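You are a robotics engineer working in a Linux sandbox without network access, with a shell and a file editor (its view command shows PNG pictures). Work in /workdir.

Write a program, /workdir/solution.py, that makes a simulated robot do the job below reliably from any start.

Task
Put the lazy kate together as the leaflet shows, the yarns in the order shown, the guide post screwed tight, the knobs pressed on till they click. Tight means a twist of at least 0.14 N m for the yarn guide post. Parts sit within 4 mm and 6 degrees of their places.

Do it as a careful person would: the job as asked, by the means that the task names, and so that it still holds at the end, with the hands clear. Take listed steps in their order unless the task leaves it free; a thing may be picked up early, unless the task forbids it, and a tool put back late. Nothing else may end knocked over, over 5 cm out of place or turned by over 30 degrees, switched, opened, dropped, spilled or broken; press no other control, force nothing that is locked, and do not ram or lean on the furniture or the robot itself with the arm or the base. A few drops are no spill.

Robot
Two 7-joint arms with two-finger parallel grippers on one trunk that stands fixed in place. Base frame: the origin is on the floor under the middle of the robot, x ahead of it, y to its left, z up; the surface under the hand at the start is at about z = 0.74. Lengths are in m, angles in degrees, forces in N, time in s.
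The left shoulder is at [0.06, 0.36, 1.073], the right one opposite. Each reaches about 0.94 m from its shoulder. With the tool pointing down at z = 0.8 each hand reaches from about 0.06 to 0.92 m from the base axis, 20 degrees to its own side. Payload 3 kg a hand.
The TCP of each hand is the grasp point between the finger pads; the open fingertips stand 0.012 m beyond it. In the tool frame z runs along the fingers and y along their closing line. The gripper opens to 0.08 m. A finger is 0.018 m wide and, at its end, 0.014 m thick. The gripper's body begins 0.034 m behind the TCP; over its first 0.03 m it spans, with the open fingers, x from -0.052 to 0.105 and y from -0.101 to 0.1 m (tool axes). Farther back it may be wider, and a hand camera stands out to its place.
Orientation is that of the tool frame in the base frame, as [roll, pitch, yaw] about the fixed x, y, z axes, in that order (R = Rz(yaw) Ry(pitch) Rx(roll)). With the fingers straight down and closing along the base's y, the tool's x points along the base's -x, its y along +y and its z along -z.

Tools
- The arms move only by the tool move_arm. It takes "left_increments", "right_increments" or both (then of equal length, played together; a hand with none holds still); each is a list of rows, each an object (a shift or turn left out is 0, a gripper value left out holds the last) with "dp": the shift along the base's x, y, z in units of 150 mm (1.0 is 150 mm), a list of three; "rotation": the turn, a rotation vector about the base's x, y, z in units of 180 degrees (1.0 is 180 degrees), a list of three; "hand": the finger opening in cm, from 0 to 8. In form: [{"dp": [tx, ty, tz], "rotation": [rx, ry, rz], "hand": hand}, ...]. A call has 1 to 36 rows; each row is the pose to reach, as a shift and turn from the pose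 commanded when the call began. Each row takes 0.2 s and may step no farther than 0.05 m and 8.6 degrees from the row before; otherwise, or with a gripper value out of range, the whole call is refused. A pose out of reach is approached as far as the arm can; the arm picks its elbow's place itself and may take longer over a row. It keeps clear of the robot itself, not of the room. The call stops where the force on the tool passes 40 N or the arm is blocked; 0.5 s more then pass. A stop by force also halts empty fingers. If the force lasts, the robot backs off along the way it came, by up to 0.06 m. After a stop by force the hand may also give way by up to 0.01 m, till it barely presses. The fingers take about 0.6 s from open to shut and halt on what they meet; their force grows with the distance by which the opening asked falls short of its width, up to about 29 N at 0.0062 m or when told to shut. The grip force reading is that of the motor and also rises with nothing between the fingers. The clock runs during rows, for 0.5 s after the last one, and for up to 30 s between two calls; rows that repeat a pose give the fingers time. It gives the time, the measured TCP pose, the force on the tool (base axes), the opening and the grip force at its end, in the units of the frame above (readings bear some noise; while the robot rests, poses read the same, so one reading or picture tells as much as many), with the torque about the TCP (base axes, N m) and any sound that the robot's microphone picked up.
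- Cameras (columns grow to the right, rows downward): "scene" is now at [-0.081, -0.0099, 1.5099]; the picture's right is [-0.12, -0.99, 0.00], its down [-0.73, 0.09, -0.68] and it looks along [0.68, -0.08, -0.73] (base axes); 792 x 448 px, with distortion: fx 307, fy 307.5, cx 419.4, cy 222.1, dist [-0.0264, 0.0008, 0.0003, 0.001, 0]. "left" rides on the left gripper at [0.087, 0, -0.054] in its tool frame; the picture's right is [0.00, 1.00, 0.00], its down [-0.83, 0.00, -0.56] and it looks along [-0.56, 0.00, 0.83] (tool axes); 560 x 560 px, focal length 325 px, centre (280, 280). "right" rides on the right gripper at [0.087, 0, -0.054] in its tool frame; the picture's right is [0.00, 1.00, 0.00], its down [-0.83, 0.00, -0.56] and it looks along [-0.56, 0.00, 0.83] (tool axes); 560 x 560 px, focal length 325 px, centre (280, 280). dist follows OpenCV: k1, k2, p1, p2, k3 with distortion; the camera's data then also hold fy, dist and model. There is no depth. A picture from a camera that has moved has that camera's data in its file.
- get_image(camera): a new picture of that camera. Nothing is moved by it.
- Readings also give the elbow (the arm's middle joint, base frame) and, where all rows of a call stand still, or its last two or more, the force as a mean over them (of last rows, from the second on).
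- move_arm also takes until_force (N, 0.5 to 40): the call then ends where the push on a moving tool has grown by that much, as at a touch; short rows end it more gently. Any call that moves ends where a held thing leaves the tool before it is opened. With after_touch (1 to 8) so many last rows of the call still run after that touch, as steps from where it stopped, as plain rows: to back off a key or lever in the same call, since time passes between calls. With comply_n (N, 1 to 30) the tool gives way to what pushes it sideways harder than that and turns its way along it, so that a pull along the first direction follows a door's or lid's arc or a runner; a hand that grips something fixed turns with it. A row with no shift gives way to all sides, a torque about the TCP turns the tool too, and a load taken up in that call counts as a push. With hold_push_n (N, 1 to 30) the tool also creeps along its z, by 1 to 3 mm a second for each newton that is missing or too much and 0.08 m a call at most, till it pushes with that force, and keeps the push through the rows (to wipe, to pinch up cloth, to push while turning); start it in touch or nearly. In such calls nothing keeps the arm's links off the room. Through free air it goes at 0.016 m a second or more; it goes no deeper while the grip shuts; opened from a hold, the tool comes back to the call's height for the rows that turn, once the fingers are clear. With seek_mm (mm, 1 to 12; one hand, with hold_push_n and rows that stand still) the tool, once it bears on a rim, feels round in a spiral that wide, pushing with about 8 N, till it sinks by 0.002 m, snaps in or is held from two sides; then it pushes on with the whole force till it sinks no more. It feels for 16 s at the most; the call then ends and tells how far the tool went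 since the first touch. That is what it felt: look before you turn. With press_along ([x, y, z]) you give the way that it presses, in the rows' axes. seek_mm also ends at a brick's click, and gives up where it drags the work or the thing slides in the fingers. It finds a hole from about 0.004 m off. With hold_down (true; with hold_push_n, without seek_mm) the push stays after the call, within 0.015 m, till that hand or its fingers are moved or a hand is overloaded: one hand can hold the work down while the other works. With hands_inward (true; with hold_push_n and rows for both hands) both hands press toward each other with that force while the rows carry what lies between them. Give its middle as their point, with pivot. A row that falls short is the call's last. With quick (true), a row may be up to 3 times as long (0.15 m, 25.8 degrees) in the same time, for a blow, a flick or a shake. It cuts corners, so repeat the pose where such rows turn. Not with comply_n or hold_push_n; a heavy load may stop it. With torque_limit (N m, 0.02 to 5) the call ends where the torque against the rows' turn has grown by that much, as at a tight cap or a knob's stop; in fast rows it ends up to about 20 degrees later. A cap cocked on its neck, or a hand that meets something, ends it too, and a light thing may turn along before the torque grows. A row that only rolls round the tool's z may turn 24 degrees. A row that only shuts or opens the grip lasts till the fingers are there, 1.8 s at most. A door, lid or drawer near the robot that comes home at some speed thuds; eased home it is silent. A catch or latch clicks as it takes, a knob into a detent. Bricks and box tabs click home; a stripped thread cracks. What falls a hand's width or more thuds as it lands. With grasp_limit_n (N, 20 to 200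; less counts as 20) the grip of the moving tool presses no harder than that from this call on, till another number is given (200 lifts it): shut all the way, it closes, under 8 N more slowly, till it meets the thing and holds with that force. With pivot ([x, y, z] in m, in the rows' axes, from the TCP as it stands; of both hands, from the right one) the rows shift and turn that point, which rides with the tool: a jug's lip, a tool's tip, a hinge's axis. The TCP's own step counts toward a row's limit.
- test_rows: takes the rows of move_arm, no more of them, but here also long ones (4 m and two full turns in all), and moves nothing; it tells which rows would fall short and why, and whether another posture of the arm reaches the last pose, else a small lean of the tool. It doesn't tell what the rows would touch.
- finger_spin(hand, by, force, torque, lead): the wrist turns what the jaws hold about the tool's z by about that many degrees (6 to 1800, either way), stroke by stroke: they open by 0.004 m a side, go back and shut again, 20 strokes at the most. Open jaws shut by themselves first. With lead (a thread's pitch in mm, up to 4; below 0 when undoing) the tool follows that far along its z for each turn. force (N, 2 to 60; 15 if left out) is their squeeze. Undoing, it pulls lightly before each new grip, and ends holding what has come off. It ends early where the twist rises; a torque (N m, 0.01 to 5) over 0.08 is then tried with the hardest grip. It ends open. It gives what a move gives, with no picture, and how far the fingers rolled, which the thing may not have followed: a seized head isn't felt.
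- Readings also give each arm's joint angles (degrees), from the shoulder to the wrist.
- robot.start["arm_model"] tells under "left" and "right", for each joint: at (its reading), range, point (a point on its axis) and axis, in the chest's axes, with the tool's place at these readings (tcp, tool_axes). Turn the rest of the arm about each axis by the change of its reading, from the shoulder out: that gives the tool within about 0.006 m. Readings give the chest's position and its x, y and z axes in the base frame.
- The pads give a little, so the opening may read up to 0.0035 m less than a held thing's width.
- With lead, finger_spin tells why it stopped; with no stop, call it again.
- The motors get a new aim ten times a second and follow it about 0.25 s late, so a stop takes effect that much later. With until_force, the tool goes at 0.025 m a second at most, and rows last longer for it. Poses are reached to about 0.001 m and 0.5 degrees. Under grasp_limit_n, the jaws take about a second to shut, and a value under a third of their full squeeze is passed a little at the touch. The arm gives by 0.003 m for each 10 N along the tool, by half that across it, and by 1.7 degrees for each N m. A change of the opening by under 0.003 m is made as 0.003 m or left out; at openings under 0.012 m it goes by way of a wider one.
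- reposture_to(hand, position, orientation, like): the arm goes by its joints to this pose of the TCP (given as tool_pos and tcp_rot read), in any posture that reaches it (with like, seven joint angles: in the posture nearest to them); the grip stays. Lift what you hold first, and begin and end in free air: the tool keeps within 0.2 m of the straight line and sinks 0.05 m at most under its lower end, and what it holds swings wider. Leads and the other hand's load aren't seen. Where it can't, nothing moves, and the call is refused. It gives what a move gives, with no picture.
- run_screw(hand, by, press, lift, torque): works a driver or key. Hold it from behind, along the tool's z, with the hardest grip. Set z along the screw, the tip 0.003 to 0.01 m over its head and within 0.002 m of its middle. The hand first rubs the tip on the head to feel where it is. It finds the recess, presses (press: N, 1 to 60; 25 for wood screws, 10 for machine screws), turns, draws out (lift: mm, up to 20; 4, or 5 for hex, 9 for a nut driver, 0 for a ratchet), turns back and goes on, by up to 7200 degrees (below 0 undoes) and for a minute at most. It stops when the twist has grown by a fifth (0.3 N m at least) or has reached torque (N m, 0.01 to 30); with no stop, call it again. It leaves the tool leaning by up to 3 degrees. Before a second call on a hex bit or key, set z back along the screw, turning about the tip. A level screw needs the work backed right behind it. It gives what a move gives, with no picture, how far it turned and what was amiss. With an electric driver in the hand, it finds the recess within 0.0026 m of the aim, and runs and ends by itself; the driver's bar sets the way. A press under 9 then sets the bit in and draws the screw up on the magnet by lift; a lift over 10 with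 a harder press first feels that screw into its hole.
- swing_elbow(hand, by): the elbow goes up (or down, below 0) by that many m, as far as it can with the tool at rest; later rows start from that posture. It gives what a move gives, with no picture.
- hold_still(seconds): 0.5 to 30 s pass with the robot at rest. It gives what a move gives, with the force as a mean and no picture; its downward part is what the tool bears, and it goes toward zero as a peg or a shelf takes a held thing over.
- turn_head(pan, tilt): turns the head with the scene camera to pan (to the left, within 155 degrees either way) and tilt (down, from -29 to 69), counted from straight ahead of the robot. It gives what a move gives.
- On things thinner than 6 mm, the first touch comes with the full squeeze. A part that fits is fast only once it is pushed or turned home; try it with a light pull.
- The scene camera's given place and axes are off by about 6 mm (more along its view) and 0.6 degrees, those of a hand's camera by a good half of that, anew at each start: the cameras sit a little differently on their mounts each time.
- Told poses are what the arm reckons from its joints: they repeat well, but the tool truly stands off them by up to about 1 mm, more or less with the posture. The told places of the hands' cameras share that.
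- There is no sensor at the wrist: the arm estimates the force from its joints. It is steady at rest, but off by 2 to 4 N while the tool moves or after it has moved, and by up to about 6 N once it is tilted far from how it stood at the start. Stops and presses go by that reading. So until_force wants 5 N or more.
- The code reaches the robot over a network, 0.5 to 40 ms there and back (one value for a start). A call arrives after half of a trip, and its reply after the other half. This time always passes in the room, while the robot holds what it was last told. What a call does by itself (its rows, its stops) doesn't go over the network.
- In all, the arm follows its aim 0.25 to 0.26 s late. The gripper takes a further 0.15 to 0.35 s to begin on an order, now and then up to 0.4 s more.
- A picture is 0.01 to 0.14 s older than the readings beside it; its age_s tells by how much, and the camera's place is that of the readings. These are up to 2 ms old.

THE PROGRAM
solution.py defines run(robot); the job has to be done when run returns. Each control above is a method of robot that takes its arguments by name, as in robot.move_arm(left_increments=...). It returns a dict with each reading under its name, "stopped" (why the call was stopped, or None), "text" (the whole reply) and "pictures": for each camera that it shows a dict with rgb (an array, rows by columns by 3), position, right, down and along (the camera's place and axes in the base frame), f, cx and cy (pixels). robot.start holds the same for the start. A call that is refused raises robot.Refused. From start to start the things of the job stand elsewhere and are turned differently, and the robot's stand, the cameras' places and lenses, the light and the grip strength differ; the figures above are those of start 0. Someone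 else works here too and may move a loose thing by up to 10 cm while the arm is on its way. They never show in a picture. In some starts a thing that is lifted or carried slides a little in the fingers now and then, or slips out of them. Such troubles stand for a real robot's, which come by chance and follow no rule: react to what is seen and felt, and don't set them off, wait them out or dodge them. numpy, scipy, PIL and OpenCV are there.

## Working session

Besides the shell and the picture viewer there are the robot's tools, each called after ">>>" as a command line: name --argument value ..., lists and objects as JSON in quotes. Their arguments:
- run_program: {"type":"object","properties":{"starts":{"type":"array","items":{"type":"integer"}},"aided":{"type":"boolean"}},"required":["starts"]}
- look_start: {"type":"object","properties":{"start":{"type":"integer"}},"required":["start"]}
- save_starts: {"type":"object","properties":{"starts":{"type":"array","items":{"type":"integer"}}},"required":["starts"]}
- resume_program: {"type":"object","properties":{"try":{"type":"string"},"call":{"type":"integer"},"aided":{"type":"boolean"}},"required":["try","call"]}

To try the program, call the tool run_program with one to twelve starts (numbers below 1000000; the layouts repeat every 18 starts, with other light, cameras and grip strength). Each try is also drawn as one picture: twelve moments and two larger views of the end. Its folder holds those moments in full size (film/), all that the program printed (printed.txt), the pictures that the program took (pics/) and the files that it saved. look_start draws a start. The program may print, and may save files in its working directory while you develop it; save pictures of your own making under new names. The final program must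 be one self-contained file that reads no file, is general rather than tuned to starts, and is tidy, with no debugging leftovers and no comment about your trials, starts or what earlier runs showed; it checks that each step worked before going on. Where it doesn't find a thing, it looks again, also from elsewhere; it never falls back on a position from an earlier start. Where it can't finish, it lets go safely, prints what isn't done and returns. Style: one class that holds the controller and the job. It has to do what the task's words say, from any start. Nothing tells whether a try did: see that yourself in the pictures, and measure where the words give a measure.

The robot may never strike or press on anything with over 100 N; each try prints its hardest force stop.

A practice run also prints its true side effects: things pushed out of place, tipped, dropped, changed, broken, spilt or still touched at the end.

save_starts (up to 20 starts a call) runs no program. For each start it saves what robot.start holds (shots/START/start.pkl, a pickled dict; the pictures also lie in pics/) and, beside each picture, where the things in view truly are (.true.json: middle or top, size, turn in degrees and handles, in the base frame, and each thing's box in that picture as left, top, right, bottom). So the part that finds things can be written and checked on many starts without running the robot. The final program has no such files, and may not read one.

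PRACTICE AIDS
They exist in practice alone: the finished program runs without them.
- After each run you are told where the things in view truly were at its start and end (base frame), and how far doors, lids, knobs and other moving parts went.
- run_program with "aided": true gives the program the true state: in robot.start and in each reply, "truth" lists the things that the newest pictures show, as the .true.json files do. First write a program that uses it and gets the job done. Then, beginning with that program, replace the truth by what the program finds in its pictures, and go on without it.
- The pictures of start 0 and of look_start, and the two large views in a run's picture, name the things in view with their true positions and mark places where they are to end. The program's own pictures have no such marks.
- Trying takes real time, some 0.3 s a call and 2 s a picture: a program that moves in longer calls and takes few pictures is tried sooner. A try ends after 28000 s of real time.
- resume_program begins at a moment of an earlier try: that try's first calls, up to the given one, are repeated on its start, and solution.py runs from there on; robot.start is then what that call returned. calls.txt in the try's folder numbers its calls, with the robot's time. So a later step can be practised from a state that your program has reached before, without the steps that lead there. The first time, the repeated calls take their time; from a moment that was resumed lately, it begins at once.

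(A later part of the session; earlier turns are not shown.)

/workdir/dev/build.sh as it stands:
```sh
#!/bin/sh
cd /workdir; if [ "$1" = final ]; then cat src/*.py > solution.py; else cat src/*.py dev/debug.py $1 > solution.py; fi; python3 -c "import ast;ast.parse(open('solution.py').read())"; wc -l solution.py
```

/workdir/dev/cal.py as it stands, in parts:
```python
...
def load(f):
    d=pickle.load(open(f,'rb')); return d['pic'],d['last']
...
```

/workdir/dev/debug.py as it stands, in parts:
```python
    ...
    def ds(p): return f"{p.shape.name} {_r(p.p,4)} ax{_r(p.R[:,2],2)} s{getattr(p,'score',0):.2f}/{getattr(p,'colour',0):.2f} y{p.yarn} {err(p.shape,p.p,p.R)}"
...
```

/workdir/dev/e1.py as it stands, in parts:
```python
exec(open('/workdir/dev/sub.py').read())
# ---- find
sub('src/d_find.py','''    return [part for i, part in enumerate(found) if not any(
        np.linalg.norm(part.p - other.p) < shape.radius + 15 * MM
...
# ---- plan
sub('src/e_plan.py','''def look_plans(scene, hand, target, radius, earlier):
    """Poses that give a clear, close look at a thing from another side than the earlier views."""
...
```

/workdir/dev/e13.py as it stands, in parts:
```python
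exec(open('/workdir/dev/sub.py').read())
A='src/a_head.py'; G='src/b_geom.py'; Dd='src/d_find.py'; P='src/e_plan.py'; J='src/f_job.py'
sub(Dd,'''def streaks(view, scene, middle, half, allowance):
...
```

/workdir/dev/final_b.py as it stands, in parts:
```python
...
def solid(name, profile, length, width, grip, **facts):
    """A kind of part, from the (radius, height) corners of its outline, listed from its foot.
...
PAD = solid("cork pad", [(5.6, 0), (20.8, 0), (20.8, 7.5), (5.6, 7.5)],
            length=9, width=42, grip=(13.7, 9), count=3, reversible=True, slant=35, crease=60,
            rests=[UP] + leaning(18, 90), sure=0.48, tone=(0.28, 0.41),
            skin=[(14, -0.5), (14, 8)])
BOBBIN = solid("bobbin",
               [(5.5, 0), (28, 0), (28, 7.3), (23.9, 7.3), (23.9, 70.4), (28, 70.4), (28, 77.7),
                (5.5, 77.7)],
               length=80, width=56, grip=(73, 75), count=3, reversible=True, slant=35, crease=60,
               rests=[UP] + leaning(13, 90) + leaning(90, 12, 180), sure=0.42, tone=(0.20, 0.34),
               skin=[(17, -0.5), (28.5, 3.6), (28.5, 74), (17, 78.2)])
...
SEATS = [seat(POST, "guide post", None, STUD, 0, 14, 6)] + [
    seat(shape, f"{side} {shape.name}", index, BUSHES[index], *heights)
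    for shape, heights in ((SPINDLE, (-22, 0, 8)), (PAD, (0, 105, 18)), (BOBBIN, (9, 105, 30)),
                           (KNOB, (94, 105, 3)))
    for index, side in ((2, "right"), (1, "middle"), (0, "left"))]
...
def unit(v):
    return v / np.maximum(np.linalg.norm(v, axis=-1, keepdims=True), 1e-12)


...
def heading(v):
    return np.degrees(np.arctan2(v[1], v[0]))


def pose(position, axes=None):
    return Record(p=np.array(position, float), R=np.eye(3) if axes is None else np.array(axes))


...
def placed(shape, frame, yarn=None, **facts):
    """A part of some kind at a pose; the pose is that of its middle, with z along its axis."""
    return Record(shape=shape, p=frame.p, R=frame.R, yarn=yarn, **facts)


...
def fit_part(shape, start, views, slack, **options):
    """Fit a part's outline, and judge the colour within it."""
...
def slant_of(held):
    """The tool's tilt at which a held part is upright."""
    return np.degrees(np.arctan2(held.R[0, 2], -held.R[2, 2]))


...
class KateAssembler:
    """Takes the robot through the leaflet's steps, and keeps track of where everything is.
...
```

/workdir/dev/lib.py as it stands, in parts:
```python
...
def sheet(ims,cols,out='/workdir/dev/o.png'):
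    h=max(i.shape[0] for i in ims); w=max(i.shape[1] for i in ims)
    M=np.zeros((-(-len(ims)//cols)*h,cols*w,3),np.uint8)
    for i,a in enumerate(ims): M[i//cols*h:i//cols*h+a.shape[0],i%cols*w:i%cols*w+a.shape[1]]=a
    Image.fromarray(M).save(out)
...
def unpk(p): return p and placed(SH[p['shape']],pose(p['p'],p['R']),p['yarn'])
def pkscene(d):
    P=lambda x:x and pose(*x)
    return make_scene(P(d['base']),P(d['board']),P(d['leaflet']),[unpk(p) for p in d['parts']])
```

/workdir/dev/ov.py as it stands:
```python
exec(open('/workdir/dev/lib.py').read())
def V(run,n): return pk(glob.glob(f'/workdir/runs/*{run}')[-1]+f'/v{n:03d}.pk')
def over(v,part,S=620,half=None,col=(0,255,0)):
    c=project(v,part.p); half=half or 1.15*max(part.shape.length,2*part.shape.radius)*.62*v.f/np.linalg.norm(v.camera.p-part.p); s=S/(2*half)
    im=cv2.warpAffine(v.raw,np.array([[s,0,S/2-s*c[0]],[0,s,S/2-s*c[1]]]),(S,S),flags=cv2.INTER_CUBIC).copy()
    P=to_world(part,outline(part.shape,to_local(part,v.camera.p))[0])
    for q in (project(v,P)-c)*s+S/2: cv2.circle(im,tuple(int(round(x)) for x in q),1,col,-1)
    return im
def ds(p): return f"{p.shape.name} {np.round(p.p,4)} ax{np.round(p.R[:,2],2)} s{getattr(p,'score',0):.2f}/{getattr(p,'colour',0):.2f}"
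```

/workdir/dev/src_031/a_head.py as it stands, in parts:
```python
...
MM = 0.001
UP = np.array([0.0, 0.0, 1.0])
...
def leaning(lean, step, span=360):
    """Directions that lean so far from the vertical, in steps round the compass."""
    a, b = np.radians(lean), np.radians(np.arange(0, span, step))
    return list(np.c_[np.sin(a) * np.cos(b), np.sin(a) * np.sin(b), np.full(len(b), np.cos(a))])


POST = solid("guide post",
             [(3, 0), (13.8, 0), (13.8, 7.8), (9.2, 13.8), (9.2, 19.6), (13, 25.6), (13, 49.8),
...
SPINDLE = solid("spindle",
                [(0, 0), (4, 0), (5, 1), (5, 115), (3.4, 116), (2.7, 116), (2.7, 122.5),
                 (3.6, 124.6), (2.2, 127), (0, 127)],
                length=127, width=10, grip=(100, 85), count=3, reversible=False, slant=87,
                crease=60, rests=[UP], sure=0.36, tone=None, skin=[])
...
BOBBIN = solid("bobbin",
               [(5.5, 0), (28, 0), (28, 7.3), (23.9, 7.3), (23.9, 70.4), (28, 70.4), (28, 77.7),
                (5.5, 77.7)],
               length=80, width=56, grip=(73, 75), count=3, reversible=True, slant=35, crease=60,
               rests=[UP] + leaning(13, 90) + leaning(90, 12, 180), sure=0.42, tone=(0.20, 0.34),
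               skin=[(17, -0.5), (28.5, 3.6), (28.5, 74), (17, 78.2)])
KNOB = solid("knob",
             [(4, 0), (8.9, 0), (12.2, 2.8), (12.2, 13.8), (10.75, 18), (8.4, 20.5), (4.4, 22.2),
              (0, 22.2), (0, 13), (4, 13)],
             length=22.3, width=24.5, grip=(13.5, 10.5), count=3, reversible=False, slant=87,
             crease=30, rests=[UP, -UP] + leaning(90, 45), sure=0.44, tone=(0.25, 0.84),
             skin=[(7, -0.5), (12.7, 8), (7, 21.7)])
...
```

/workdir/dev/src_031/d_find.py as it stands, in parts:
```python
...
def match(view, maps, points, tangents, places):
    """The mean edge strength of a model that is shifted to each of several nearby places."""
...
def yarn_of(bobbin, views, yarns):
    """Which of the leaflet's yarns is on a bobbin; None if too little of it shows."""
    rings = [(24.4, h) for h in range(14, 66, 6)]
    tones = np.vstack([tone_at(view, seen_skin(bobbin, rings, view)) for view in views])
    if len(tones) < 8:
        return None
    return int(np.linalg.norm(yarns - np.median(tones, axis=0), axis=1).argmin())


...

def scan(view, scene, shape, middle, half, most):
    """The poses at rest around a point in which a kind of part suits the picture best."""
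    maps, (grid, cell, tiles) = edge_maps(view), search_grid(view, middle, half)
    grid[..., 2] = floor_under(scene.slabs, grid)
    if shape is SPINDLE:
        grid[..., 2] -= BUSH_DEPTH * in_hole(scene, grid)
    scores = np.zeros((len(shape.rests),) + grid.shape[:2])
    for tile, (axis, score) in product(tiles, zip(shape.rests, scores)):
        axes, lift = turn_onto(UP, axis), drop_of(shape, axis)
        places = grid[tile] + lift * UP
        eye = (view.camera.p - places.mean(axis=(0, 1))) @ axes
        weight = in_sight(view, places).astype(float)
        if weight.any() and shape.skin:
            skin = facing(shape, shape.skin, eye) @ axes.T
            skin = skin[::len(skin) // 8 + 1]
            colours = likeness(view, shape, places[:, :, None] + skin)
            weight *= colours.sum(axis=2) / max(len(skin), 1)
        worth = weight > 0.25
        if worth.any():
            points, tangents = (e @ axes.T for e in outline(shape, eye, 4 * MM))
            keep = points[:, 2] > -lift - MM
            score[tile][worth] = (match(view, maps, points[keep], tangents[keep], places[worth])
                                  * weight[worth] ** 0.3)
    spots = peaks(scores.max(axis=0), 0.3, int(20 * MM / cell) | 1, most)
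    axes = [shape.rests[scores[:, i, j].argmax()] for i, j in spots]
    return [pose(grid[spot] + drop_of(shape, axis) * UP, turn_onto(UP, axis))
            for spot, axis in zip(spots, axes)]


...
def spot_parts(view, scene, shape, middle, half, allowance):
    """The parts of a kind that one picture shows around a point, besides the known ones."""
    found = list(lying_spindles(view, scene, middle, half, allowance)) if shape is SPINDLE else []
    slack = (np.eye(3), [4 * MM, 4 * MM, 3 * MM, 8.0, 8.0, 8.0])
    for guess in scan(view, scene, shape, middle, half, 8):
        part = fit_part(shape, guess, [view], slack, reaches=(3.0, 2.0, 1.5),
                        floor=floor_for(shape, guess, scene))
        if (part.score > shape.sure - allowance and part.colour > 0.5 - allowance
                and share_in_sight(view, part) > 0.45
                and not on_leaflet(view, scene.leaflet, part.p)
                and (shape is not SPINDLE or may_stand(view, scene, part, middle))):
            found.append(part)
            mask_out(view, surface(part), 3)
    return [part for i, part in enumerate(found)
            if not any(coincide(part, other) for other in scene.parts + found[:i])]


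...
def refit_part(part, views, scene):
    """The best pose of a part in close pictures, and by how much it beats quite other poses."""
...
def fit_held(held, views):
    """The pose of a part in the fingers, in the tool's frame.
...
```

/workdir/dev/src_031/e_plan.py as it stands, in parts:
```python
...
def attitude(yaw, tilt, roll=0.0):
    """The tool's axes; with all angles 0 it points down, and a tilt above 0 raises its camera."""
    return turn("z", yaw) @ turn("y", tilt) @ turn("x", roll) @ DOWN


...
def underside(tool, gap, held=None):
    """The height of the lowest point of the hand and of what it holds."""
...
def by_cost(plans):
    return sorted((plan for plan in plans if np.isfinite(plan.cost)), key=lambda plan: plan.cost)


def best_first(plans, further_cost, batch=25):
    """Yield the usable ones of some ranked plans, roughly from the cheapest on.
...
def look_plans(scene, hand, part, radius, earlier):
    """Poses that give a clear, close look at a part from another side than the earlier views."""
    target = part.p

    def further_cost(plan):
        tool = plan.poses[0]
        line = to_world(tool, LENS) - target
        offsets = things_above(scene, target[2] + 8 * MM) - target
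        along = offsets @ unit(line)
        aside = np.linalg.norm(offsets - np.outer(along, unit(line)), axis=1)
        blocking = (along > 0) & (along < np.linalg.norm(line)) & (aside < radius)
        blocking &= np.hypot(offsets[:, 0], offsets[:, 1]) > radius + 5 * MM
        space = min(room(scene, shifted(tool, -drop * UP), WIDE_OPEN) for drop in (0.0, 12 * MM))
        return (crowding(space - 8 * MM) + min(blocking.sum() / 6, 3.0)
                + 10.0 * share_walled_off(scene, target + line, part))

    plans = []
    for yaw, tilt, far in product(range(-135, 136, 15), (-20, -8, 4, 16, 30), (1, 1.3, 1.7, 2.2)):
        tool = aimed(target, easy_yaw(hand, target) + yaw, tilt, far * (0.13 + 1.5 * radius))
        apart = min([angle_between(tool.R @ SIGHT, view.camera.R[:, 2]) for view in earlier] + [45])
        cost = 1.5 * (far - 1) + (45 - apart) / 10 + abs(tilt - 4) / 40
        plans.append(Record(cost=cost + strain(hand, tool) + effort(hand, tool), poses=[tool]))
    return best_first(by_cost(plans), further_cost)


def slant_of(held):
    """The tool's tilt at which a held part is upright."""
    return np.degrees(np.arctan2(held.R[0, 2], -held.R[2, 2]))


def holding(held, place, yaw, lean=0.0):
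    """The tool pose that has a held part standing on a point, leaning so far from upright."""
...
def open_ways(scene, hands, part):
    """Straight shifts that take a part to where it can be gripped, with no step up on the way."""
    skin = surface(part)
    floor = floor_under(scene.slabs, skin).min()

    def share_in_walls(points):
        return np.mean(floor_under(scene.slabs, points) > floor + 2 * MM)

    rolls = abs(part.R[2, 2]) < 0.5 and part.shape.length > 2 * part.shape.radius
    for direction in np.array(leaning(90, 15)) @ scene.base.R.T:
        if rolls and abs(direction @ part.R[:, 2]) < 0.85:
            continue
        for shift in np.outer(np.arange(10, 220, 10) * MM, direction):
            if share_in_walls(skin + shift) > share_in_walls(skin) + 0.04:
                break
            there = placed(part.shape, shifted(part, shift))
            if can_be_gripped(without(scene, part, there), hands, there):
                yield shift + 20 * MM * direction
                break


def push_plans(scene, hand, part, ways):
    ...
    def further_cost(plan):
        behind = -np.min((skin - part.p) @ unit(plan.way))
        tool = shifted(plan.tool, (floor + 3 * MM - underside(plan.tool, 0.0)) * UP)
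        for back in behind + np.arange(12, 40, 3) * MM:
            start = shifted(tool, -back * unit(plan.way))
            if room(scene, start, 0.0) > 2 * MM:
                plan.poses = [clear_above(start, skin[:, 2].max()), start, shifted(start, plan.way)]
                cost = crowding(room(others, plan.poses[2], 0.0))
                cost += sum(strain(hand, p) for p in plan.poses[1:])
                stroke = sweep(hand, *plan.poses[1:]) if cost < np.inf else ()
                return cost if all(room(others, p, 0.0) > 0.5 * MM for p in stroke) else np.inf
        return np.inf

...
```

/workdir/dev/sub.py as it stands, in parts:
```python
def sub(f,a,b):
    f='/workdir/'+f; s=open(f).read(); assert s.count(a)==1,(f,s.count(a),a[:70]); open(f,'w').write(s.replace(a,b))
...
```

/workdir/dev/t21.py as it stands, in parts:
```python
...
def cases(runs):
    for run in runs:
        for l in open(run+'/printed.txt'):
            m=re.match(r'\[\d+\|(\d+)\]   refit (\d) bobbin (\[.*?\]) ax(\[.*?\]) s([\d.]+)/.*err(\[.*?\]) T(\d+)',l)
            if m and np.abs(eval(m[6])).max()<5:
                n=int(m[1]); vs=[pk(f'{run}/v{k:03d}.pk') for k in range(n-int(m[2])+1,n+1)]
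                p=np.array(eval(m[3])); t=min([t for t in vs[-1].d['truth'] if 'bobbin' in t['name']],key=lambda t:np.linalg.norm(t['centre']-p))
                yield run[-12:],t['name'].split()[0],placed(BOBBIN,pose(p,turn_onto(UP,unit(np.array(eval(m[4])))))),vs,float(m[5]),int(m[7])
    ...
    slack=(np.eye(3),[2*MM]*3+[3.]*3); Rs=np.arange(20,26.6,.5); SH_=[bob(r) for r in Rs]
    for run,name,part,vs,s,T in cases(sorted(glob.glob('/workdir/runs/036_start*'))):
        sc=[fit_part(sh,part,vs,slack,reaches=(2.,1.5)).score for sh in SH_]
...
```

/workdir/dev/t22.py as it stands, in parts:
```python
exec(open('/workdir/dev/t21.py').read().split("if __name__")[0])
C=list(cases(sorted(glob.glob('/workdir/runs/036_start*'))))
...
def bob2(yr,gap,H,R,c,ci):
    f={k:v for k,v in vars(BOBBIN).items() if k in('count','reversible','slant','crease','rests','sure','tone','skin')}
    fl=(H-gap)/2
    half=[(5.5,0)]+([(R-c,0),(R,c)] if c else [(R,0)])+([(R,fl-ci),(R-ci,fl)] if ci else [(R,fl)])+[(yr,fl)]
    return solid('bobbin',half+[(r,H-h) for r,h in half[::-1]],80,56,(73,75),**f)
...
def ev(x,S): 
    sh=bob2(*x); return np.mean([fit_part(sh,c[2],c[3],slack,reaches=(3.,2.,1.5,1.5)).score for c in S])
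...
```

```bash
cd /workdir && cat > dev/t23.py <<'E'
exec(open('/workdir/dev/t22.py').read().split("for x in (")[0])
sh=bob2(23.8,63.3,80,28,1.3,0); ims=[]
for c in L:
    f=fit_part(sh,c[2],c[3],slack,reaches=(3.,2.,1.5,1.5)); print(c[0],c[1],c[4],ds(f))
    if len(ims)<6 and (c[0][-3:]!='220' or c[4]==.21): ims.append(txt(over(c[3][-1],f,420),c[0]))
sheet(ims,3)
E
python3 dev/t23.py
```

```text
7 13
036_start218 blue 0.37 bobbin [ 0.6647 -0.3039  0.7731] ax[ 0.04 -1.   -0.  ] s0.46/0.91
036_start220 blue 0.21 bobbin [ 0.6651 -0.3156  0.7739] ax[-0.96  0.28  0.02] s0.42/0.92
036_start220 blue 0.28 bobbin [ 0.6651 -0.3159  0.7743] ax[-0.96  0.29  0.01] s0.44/0.89
036_start220 blue 0.27 bobbin [ 0.6651 -0.3157  0.774 ] ax[-0.96  0.29  0.01] s0.43/0.88
036_start222 blue 0.44 bobbin [ 0.7728 -0.227   0.7672] ax[-0.11  0.99  0.01] s0.43/0.90
036_start225 white 0.38 bobbin [ 0.4523 -0.2816  0.7748] ax[-0.01  1.   -0.  ] s0.40/0.82
036_start225 blue 0.33 bobbin [ 0.6599 -0.2742  0.7744] ax[0.96 0.27 0.  ] s0.42/0.83
```

View /workdir/dev/o.png

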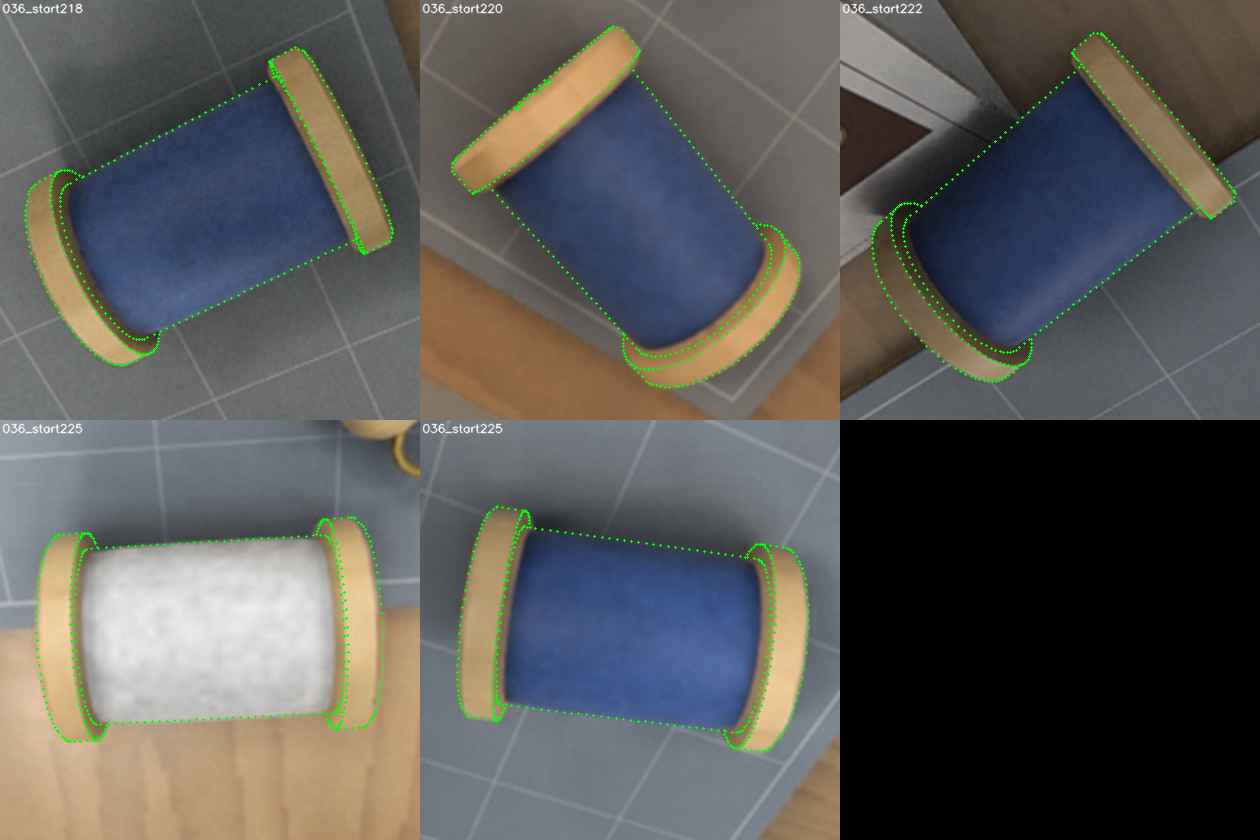

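```bash
cd /workdir && cat > dev/t24.py <<'E'
exec(open('/workdir/dev/t22.py').read().split("for x in (")[0])
def bob2(yr,gap,H,R,c,ye,d):
    f={k:v for k,v in vars(BOBBIN).items() if k in('count','reversible','slant','crease','rests','sure','tone','skin')}
    fl=(H-gap)/2
    half=[(5.5,0)]+([(R-c,0),(R,c)] if c else [(R,0)])+[(R,fl),(ye,fl),(yr,fl+d*4)]
    return solid('bobbin',half+[(r,H-h) for r,h in half[::-1]],80,56,(73,75),**f)
if __name__=='__main__':
  for x in ([23.8,63.3,80,28,1.3,22,3],[23.8,63.3,78.5,28,0,22,3],[23.8,64,80,28,1.3,21.5,1.5]):
    f=lambda x:ev(x,L)+.5*ev(x,U); best=f(x); print('start',x,round(ev(x,L),3),round(ev(x,U),3))
    for step in (.8,.4,.2):
        for rep in range(2):
            for i in range(7):
                if not x[i]: continue
                for d in (step,-step):
                    y=list(x); y[i]=round(y[i]+d,2)
                    if y[i]>0 and (v:=f(y))>best: best,x=v,y; break
    print('  ->',x,round(ev(x,L),3),round(ev(x,U),3),flush=True)
E
time python3 dev/t24.py
```

```text
7 13
start [23.8, 63.3, 80, 28, 1.3, 22, 3] 0.427 0.614
  -> [23.8, 62.7, 80, 28, 1.3, 20.8, 1.2] 0.471 0.605
start [23.8, 63.3, 78.5, 28, 0, 22, 3] 0.376 0.612
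  -> [23.8, 62.5, 77.9, 28, 0, 20.8, 1.4] 0.406 0.609
start [23.8, 64, 80, 28, 1.3, 21.5, 1.5] 0.397 0.595
  -> [23.8, 62.6, 80, 28, 1.3, 19.7, 1.3] 0.478 0.605
real	2m22.480s
user	2m7.667s
sys	0m1.248s
```

```bash
cd /workdir
cat > dev/e40.py <<'E'
exec(open('/workdir/dev/sub.py').read())
sub('src/a_head.py','''               [(5.5, 0), (28, 0), (28, 7.3), (23.9, 7.3), (23.9, 70.4), (28, 70.4), (28, 77.7),
                (5.5, 77.7)],''','''               [(5.5, 0), (26.7, 0), (28, 1.3), (28, 8.6), (20.8, 8.6), (23.8, 13.5), (23.8, 66.5),
                (20.8, 71.4), (28, 71.4), (28, 78.7), (26.7, 80), (5.5, 80)],''')
sub('src/a_head.py','skin=[(17, -0.5), (28.5, 3.6), (28.5, 74), (17, 78.2)])','skin=[(17, -0.5), (28.5, 4.7), (28.5, 75.3), (17, 80.5)])')
sub('src/d_find.py','rings = [(24.4, h) for h in range(14, 66, 6)]','rings = [(24.3, h) for h in range(16, 66, 6)]')
sub('src/a_head.py','''POST = solid("guide post",''','''PROPPED = leaning(25, 30) + leaning(45, 20) + leaning(66, 15)   # with one end up on an edge
POST = solid("guide post",''')
sub('src/d_find.py','''def scan(view, scene, shape, middle, half, most):
    """The poses at rest around a point in which a kind of part suits the picture best."""''','''def scan(view, scene, shape, middle, half, most, propped=False):
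    """The poses at rest around a point in which a kind of part suits the picture best."""
    rests = shape.rests + (PROPPED if propped and shape is not SPINDLE else [])''')
sub('src/d_find.py','scores = np.zeros((len(shape.rests),) + grid.shape[:2])','scores = np.zeros((len(rests),) + grid.shape[:2])')
sub('src/d_find.py','product(tiles, zip(shape.rests, scores))','product(tiles, zip(rests, scores))')
sub('src/d_find.py','axes = [shape.rests[scores[:, i, j].argmax()] for i, j in spots]','axes = [rests[scores[:, i, j].argmax()] for i, j in spots]')
sub('src/d_find.py','for guess in scan(view, scene, shape, middle, half, 8):','for guess in scan(view, scene, shape, middle, half, 8, propped=allowance > 0):')
sub('src/e_plan.py','np.arange(10, 220, 10) * MM, direction','np.arange(10, 320, 10) * MM, direction')
sub('src/e_plan.py','(floor + 3 * MM - underside(plan.tool, 0.0)) * UP)','(floor + plan.rise - underside(plan.tool, 0.0)) * UP)')
s=open('src/e_plan.py').read(); i=s.index("    plans = []\n    thick = part.shape.radius")
open('src/e_plan.py','w').write(s[:i]+'''    plans = []
    thick = part.shape.radius > KNOB.radius     # the fingers' sloping backs would wedge it down
    rises = np.array([3, 11, 22]) * MM
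    for way, yaw, tilt, roll in product(ways, range(0, 360, 90), (0, 10, -10, 25, -25, 40, -40),
                                        (0, 15, -15, 22, -22)):
        axes = attitude(heading(way) + yaw, tilt, roll)
        if axes[:, 2] @ unit(way) > (-0.01 if not thick else 0.33 if yaw % 180 else 0.1):
            for aside, rise in product((0, 4, -4, 8, -8, 12, -12), rises):
                cost = abs(aside) / 3 + abs(tilt) / 20 + abs(roll) / 10 + rise / (8 * MM)
                if rise == rises[0] or floor + rise < part.p[2]:
                    tool = pose(part.p + aside * MM * unit(np.cross(UP, way)), axes)
                    plans.append(Record(cost=cost + np.linalg.norm(way) / (30 * MM), way=way,
                                        rise=rise, tool=tool))
    return best_first(by_cost(plans), further_cost)
''')
E
python3 dev/e40.py && (timeout 560 python3 dev/mg.py bobbin,knob leaf,far 6 > /tmp/m1.txt & timeout 560 python3 dev/mg.py post,spindle leaf,far,near 6 > /tmp/m2.txt; wait; cat /tmp/m1.txt /tmp/m2.txt)
```

```text
bobbin leaf P P P P F4(x0.68,y-0.05) P 68s
post leaf F0(x0.68,y0.13) P F2(x0.68,y0.04) F3(x0.68,y-0.16) P P 18s
post far P P P P P P 8s
post near P P P P P P 6s
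spindle leaf P F1(x0.62,y-0.03) P P F4(x0.68,y-0.05) F5(x0.68,y-0.05) 19s
spindle far P P P P F4(x0.68,y-0.03) P 12s
spindle near P P P P P P 12s
```

```bash
cd /workdir && (nohup sh -c "python3 dev/mg.py bobbin far 6; python3 dev/mg.py knob leaf,far 6" > /tmp/m1.txt 2>&1 &) ; cat dev/r4.py; cat dev/c3.py | tail -2; sed -n '/^def fit_held/,/^def fit_tip/p' src/d_find.py; grep -n " 79[0-9]\.\| 80[0-9]\." runs/031_start210/calls.txt | tr '\n' ';'; cat > dev/t25.py <<'E'
exec(open('/workdir/dev/t21.py').read().split("if __name__")[0])
runs=sorted(glob.glob('/workdir/runs/036_start*'))
E_=[];S=[]
for run,name,part,vs,s,T in list(cases(runs))[::2]:
    sc=pkscene(vs[0].d); old=min([p for p in sc.parts if p.shape is BOBBIN],key=lambda p:np.linalg.norm(p.p-part.p))
    b,lead=refit_part(old,vs,sc); t=min([t for t in vs[-1].d['truth'] if 'bobbin' in t['name']],key=lambda t:np.linalg.norm(t['centre']-b.p))
    E_.append(np.r_[b.p-t['centre'],part.p-t['centre']]*1000); S.append((b.score,s,b.colour,lead,abs(np.degrees(np.arccos(abs(b.R[2,2])))-min(T,180-T))))
    if yarn_of(b,vs,vs[-1].d['yarns'])!=['red','white','blue'].index(name): print('YARN',run,name)
print('inspect new/old mean',np.mean(E_,0).round(2),'sd',np.std(E_,0).round(2),'score,old,colour,lead,dtilt mean',np.mean(S,0).round(2),'min',np.min(S,0).round(2),'max',np.max(S,0).round(2))
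E_=[];S=[]
for run in runs:
    held=None; L=open(run+'/printed.txt').read().split('\n')
    for l in L:
        m=re.match(r'\[\d+\|(\d+)\]   held s([\d.]+) (\[.*?\]) d .* slant ([-\d.]+) .* roll ([-\d.]+) .*TRUE(\[.*?\])',l)
        if m:
            n=int(m[1]); v=pk(f'{run}/v{n:03d}.pk'); h=unpk(v.d['held'])
            if not h or h.shape is not BOBBIN: continue
            u=pk(f'{run}/v{n-1:03d}.pk'); vs=[u,v] if u.d['held'] else [v]
            r=fit_held(h,vs); tr=np.array(eval(m[6])); E_.append(np.r_[r.p*1000-tr,np.array(eval(m[3]))-tr]); S.append((r.score,float(m[2]),slant_of(r)-float(m[4]),np.degrees(r.R[1,2])-float(m[5])))
print('held',len(E_),np.mean(E_,0).round(2),'sd',np.std(E_,0).round(2),np.mean(S,0).round(2),np.min(S,0).round(2),np.max(S,0).round(2))
E
python3 dev/t25.py
```

```text
# resume helper: DONE seats are taken as finished, RACK lists the slots that still hold a spindle
def run(robot, run0=run):
    fb=KateAssembler.find_base; rs=racked_spindles
    def find_base(self,hand):
        fb(self,hand)
        if not self.done: self.done=SEATS[:DONE]
    KateAssembler.find_base=find_base
    globals()['racked_spindles']=lambda b:[rs(b)[i] for i in RACK]
    run0(robot)
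    run0(robot)
DONE=3; RACK=[]; UPTO=4
def fit_held(held, views):
    """The pose of a part in the fingers, in the tool's frame.

    A hand's camera can't judge well how far off the part is. So of the poses that suit the
    pictures, the one is taken that asks for the least change; a slide downward asks for little.
    """
    views = [Record(**{**vars(view), "camera": relative(view.tool, view.camera)}) for view in views]
    shape, pinch = held.shape, to_local(held, held.p * [0, 1, 0])
    axes = turn("y", -slant_of(held))
    swivels = () if shape is KNOB else (0, -8, 8, -18, 18)      # a knob looks alike either way

    def edges(eye):
        return moved(outline(shape, eye + pinch), -pinch)

    def fit(slide, swivel, give, swivel_give):
        start = pose(to_world(held, pinch + slide * MM * UP), turn("y", swivel) @ held.R)
        slack = (axes, [0.25 * MM * give, 0.8 * MM, 0.6 * MM * give, 1.5, swivel_give, 1.5])
        return fit_edges(edges, start, views, slack, (3.0 + give, 4.0, 2.5, 1.5, 1.5))

    def merit(fit):
        shift = (to_local(held, fit.p) - pinch) / MM
        return (fit.score - 0.02 * np.hypot(shift[0], shift[1])
                - 0.03 * max(shift[2], -0.2 * shift[2])
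                - 0.02 * angle_between(fit.R[:, 2], held.R[:, 2]))

    slides = (3, 0, -3, -6, -10, -14, -18, -22)
    fits = [fit(0, 0, 1, 0.4)] + [fit(slide, 0, 5, 0.4) for slide in slides]
    fits += [fit(slide, swivel, 5, 2.0) for slide, swivel in product(slides, swivels)]
    best = max(fits, key=merit)
    part = placed(shape, compose(best, pose(-pinch)), held.yarn, score=best.score)
    if shape is POST:
        part.R = fit_eyelet(part, views)
    return part


def fit_tip(views, base, seat):
457:457 790.6 s move_arm;458:458 792.0 s move_arm;459:459 792.1 s test_rows;460:460 795.3 s move_arm;461:461 796.6 s move_arm;462:462 798.0 s move_arm;463:463 798.0 s test_rows;464:464 801.5 s move_arm;465:465 801.6 s get_image;466:466 803.6 s test_rows;467:467 805.4 s move_arm;468:468 805.4 s get_image;469:469 805.6 s test_rows;inspect new/old mean [-0.07 -0.35 -0.38 -0.08 -0.36 -0.37] sd [0.7  0.88 0.33 0.71 0.87 0.39] score,old,colour,lead,dtilt mean [0.59 0.53 0.86 1.52 0.14] min [0.41 0.21 0.75 0.45 0.02] max [0.67 0.61 0.93 1.67 0.53]
held 21 [ 0.29 -0.02  0.75  0.42 -0.03  0.34] sd [0.65 0.77 0.56 0.72 0.77 0.52] [ 0.57  0.53 -0.32 -0.01] [ 0.43  0.39 -0.64 -0.1 ] [0.79 0.79 0.02 0.06]
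```

```bash
cd /workdir && grep -h -A8 "PICKED bobbin" runs/036_start2*/printed.txt | grep "  held" | sed 's/.*slant \([-0-9.]*\) (was \([-0-9.]*\)).*/\1 \2/' | awk '{d=$1-$2; s+=d; n++; printf "%.1f ", d} END{print "mean",s/n}'; sed -i 's/^DONE=.*/DONE=8; RACK=[]; UPTO=10/' dev/c3.py; dev/build.sh dev/c3.py
```

```text
-0.0 0.0 0.4 -0.2 0.3 0.4 0.3 0.7 0.5 0.0 -0.2 0.4 0.6 -0.3 0.3 -0.1 -0.6 0.0 0.4 -0.0 0.4 mean 0.157143
2280 solution.py
```

>>> resume_program --try "031_start210" --call 464 --aided true

```text
start 210: the program ran to its end; ended at 1280 s after 427 calls; force stops 0; side effects: none; picture: runs/037_start210/film.png
truly, at the start (base frame, m): steel spindle middle [0.785, 0.095, 0.814], turned -90.0 degrees; cork brake pad middle [0.599, 0.246, 0.752], turned -93.0 degrees; red yarn bobbin middle [0.554, -0.314, 0.788], turned 119.0 degrees; steel spindle middle [0.785, 0.15, 0.814], turned -90.0 degrees; cork brake pad middle [0.857, 0.243, 0.751], turned -146.0 degrees; white yarn bobbin middle [0.767, -0.497, 0.788], turned 103.0 degrees; steel spindle middle [0.785, 0.205, 0.814], turned -90.0 degrees; cork brake pad middle [0.746, 0.275, 0.752], turned -41.0 degrees; blue yarn bobbin middle [0.687, -0.461, 0.788], turned -66.0 degrees; end knob middle [0.712, 0.137, 0.759], turned 22.0 degrees; end knob middle [0.576, 0.118, 0.759], turned 54.0 degrees; end knob middle [0.84, 0.141, 0.759], turned -112.0 degrees; yarn guide post middle [0.599, -0.444, 0.761], turned -126.0 degrees; kate base middle [0.675, -0.12, 0.77], turned -90.0 degrees; grey work board middle [0.695, -0.12, 0.757], turned -90.0 degrees
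truly, at the end (base frame, m): steel spindle middle [0.696, -0.215, 0.819], turned -88.0 degrees; cork brake pad middle [0.697, -0.215, 0.782], turned -97.0 degrees; red yarn bobbin middle [0.554, -0.314, 0.788], turned 119.0 degrees; steel spindle middle [0.696, -0.12, 0.819], turned -73.0 degrees; cork brake pad middle [0.696, -0.025, 0.782], turned -96.0 degrees; white yarn bobbin middle [0.859, -0.306, 0.773], turned -11.0 degrees; steel spindle middle [0.696, -0.025, 0.819], turned -105.0 degrees; cork brake pad middle [0.696, -0.12, 0.782], turned 4.0 degrees; blue yarn bobbin middle [0.697, -0.215, 0.827], turned -67.0 degrees; end knob middle [0.712, 0.137, 0.759], turned 22.0 degrees; end knob middle [0.576, 0.118, 0.759], turned 54.0 degrees; end knob middle [0.84, 0.141, 0.759], turned -112.0 degrees; yarn guide post middle [0.627, -0.12, 0.816], turned -91.0 degrees
                                                                                                                                                                                                                                                                                                                                                                                                                                                                                                                                                                                                                                                                                                                                                                                                                                                                                                                                                                                                                                                                                                                                                                                                                                                                                                                                                                                                                                                                                                                                                                 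                                                                                                                                                                                                                                                                                                                                                                                                                                                                                                                                                                                                                                                                                                                                                                                                                                                             
828:the right camera's pictures of the base don't agree; 1273:Giving up: too many setbacks; 1280:Not done: middle bobbin, left bobbin
clock 1280.2 pics 141 real 526
```

```bash
cd /workdir && cat > dev/mkres.py <<'E'
# mkres.py RUN PIC DONE UPTO [extra]: dev/c4.py restores the knowledge saved with picture PIC (last call's doubt = tool pos)
import sys,pickle,glob,numpy as np
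run,n,done,upto=sys.argv[1],int(sys.argv[2]),int(sys.argv[3]),int(sys.argv[4])
F=lambda k:f'/workdir/runs/{run}/v{k:03d}.pk'; H={}
for k in range(1,n+1):
    d=pickle.load(open(F(k),'rb')); H[d['hand']]=(d['mount'],d['white'])
S=dict(H=H,base=d['base'],board=d['board'],leaflet=d['leaflet'],yarns=d['yarns'],parts=d['parts'],tool=d['tool'])
np.set_printoptions(precision=7,threshold=10**6)
open('/workdir/dev/c4.py','w').write(f'''
from numpy import array, float32
STATE={S!r}
UPTO={upto}
def run(robot, run0=run):
    init=KateAssembler.__init__; SH={{s.name:s for s in (POST,SPINDLE,PAD,BOBBIN,KNOB)}}
    def init2(self,robot):
        init(self,robot); S=STATE
        for h in self.hands: h.mount,h.white=S['H'][h.name]
        self.base,self.board,self.leaflet=(pose(*S[k]) for k in('base','board','leaflet')); self.yarns=S['yarns']; self.done=SEATS[:{done}]
        self.loose=[placed(SH[p['shape']],pose(p['p'],p['R']),p['yarn'],score=.5) for p in S['parts'][:len(S['parts'])-{done}]]
        self.doubts=[S['tool'][0]]
    KateAssembler.__init__=init2
    run0(robot)
{sys.argv[5] if len(sys.argv)>5 else ''}
''')
E
python3 dev/mkres.py 031_start210 100 8 9 && dev/build.sh dev/c4.py; cat /tmp/m1.txt
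```

```text
2320 solution.py
bobbin far g P P P F4(x0.68,y-0.03) P 50s
knob leaf g F1(x0.62,y-0.03) g g F4(x0.68,y-0.05) g 17s
knob far g F1(x0.62,y-0.02) g g F4(x0.68,y-0.03) F5(x0.68,y-0.03) 20s
```

>>> resume_program --try "031_start210" --call 464 --aided true

```text
start 210: the program ran to its end; ended at 1813 s after 289 calls; force stops 0; side effects: none; picture: runs/038_start210/film.png
truly, at the start (base frame, m): steel spindle middle [0.785, 0.095, 0.814], turned -90.0 degrees; cork brake pad middle [0.599, 0.246, 0.752], turned -93.0 degrees; red yarn bobbin middle [0.554, -0.314, 0.788], turned 119.0 degrees; steel spindle middle [0.785, 0.15, 0.814], turned -90.0 degrees; cork brake pad middle [0.857, 0.243, 0.751], turned -146.0 degrees; white yarn bobbin middle [0.767, -0.497, 0.788], turned 103.0 degrees; steel spindle middle [0.785, 0.205, 0.814], turned -90.0 degrees; cork brake pad middle [0.746, 0.275, 0.752], turned -41.0 degrees; blue yarn bobbin middle [0.687, -0.461, 0.788], turned -66.0 degrees; end knob middle [0.712, 0.137, 0.759], turned 22.0 degrees; end knob middle [0.576, 0.118, 0.759], turned 54.0 degrees; end knob middle [0.84, 0.141, 0.759], turned -112.0 degrees; yarn guide post middle [0.599, -0.444, 0.761], turned -126.0 degrees; kate base middle [0.675, -0.12, 0.77], turned -90.0 degrees; grey work board middle [0.695, -0.12, 0.757], turned -90.0 degrees
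truly, at the end (base frame, m): steel spindle middle [0.695, -0.218, 0.819], turned -84.0 degrees; cork brake pad middle [0.695, -0.218, 0.782], turned -104.0 degrees; red yarn bobbin middle [0.554, -0.314, 0.788], turned 119.0 degrees; steel spindle middle [0.696, -0.123, 0.819], turned -79.0 degrees; cork brake pad middle [0.695, -0.027, 0.782], turned -96.0 degrees; white yarn bobbin middle [0.869, -0.402, 0.768], turned 4.0 degrees; steel spindle middle [0.696, -0.028, 0.819], turned -106.0 degrees; cork brake pad middle [0.695, -0.123, 0.782], turned 3.0 degrees; blue yarn bobbin middle [0.695, -0.218, 0.827], turned -76.0 degrees; end knob middle [0.712, 0.137, 0.759], turned 22.0 degrees; end knob middle [0.576, 0.118, 0.759], turned 54.0 degrees; end knob middle [0.84, 0.141, 0.759], turned -112.0 degrees; yarn guide post middle [0.626, -0.123, 0.816], turned -91.0 degrees
                                                                                                                                                                                                                                                                                                                                                                                                                                                                                                                                                                                                                                                                                                                                                                                                                                                                                                                                                                                                                                                                                                                                                                                                                                                                                                                                                                                                                                                                                                                                                               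                                                                                                                                                                                                                                                                                                                                                                                                                                                                                                                                                  
858:the bobbin had to be pushed clear; 1207:the right arm didn't get there: None; 1265:the bobbin had to be pushed clear; 1324:the right arm didn't get there: None; 1387:the bobbin had to be pushed clear; 1669:the right arm didn't get there: None; 1736:the bobbin had to be pushed clear; 1738:the right arm didn't get there: None; 1808:the bobbin had to be pushed clear; 1808:Giving up: too many setbacks; 1813:Not done: middle bobbin
clock 1812.9 pics 48 real 1940
```

```bash
cd /workdir && grep -v "^ *$" runs/038_start210/printed.txt | sed 's/yNone //; s/, /,/g' | cut -c1-190 | head -44
```

```text
The guide post is in its place.
The right spindle is in its place.
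The middle spindle is in its place.
The left spindle is in its place.
The right cork pad is in its place.
The middle cork pad is in its place.
The left cork pad is in its place.
The right bobbin is in its place.
[804|1]   spot bobbin [0.8619,-0.3055,0.7701] ax[0.18,0.98,-0.05] s0.61/0.91 err[2.9,0.5,-2.9] T93
[816|3]   refit 2 bobbin [0.8596,-0.306,0.7724] ax[-0.18,-0.98,0.05] s0.52/0.95 err[0.6,0.0,-0.6] T93 lead 1.44
[816|3]   yarn 1
[855|3]   lower: left [-0.0,-0.0,0.6] F [1.2,-2.1,1.2] att [0.0,-10.0,-22.0] right el5
[858|3]   lower: left [1.8,0.8,4.8] F [0.1,-1.0,-0.1] att [0.0,-10.0,-22.0] right el6
Setback: the bobbin had to be pushed clear
[862|4]   spot bobbin [0.8628,-0.3045,0.7668] ax[0.16,0.99,-0.03] s0.55/0.95 err[3.8,1.5,-6.2] T93
[874|6]   refit 2 bobbin [0.8596,-0.3059,0.7724] ax[-0.17,-0.98,0.05] s0.52/0.95 err[0.6,0.1,-0.6] T93 lead 1.44
[874|6]   yarn 1
[912|6]   lower: left [0.6,-0.2,0.4] F [0.0,-1.1,1.5] att [-0.0,-10.0,-22.0] right el1
[916|6]   lower: left [1.2,0.5,5.7] F [-0.3,-1.1,0.6] att [0.0,-11.0,-22.0] right el1
Setback: the bobbin had to be pushed clear
[919|7]   spot bobbin [0.8623,-0.3046,0.7674] ax[0.15,0.99,-0.02] s0.54/0.95 err[3.3,1.4,-5.6] T93
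[931|9]   refit 2 bobbin [0.8596,-0.3059,0.7723] ax[-0.17,-0.98,0.05] s0.52/0.96 err[0.6,0.1,-0.7] T93 lead 1.44
[931|9]   yarn 1
[970|9]   lower: left [0.5,-1.1,-0.4] F [1.6,-0.9,1.8] att [0.0,-10.0,-22.0] right el2
[973|9]   lower: left [2.6,1.8,7.0] F [-0.5,-1.7,1.1] att [0.0,-10.0,-22.0] right el1
Setback: the bobbin had to be pushed clear
[977|10]   spot bobbin [0.8611,-0.3054,0.7691] ax[0.18,0.98,-0.07] s0.62/0.95 err[2.1,0.6,-3.9] T93
[988|12]   refit 2 bobbin [0.8595,-0.3058,0.7723] ax[-0.17,-0.98,0.05] s0.53/0.95 err[0.5,0.2,-0.7] T93 lead 1.45
[988|12]   yarn 1
[1027|12]   lower: left [0.1,-0.1,0.3] F [1.2,-1.0,1.3] att [0.0,-10.0,-22.0] right el5
[1030|12]    ! ['stopped in row 12 (right hand): the arm was blocked (forearm on something outside); the commanded pose is now '] [0.8609,-0.2344,0.7761] F [-0.2,-1.9,0.7] gap 0.0
[1032|12]   lower: left [2.4,1.6,7.1] F [0.0,-1.6,0.1] att [0.0,-11.0,-22.0] right el5
Setback: the bobbin had to be pushed clear
[1036|13]   spot bobbin [0.8618,-0.3049,0.7674] ax[0.15,0.99,-0.02] s0.55/0.95 err[2.8,1.1,-5.6] T93
[1048|15]   refit 2 bobbin [0.8598,-0.3059,0.7722] ax[-0.18,-0.98,0.05] s0.53/0.96 err[0.8,0.1,-0.8] T93 lead 1.45
[1048|15]   yarn 1
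[1086|15]   lower: left [-0.3,-0.6,0.4] F [1.1,-2.0,1.4] att [0.0,-10.0,-22.0] right el11
[1090|15]   lower: left [2.1,2.0,7.4] F [0.9,-0.6,0.1] att [-0.0,-11.0,-21.0] right el10
Setback: the bobbin had to be pushed clear
[1094|16]   spot bobbin [0.8606,-0.3056,0.77] ax[0.17,0.98,-0.06] s0.61/0.95 err[1.6,0.4,-3.0] T93
[1105|18]   refit 2 bobbin [0.8598,-0.3057,0.7726] ax[-0.17,-0.98,0.05] s0.52/0.96 err[0.8,0.3,-0.4] T93 lead 1.44
[1105|18]   yarn 1
[1144|18]   lower: left [-0.1,-0.6,-0.4] F [0.7,-0.4,1.4] att [0.0,-10.0,-22.0] right el14
[1147|18]   lower: left [2.9,2.0,9.4] F [0.8,-0.6,0.0] att [0.0,-11.0,-22.0] right el14
```

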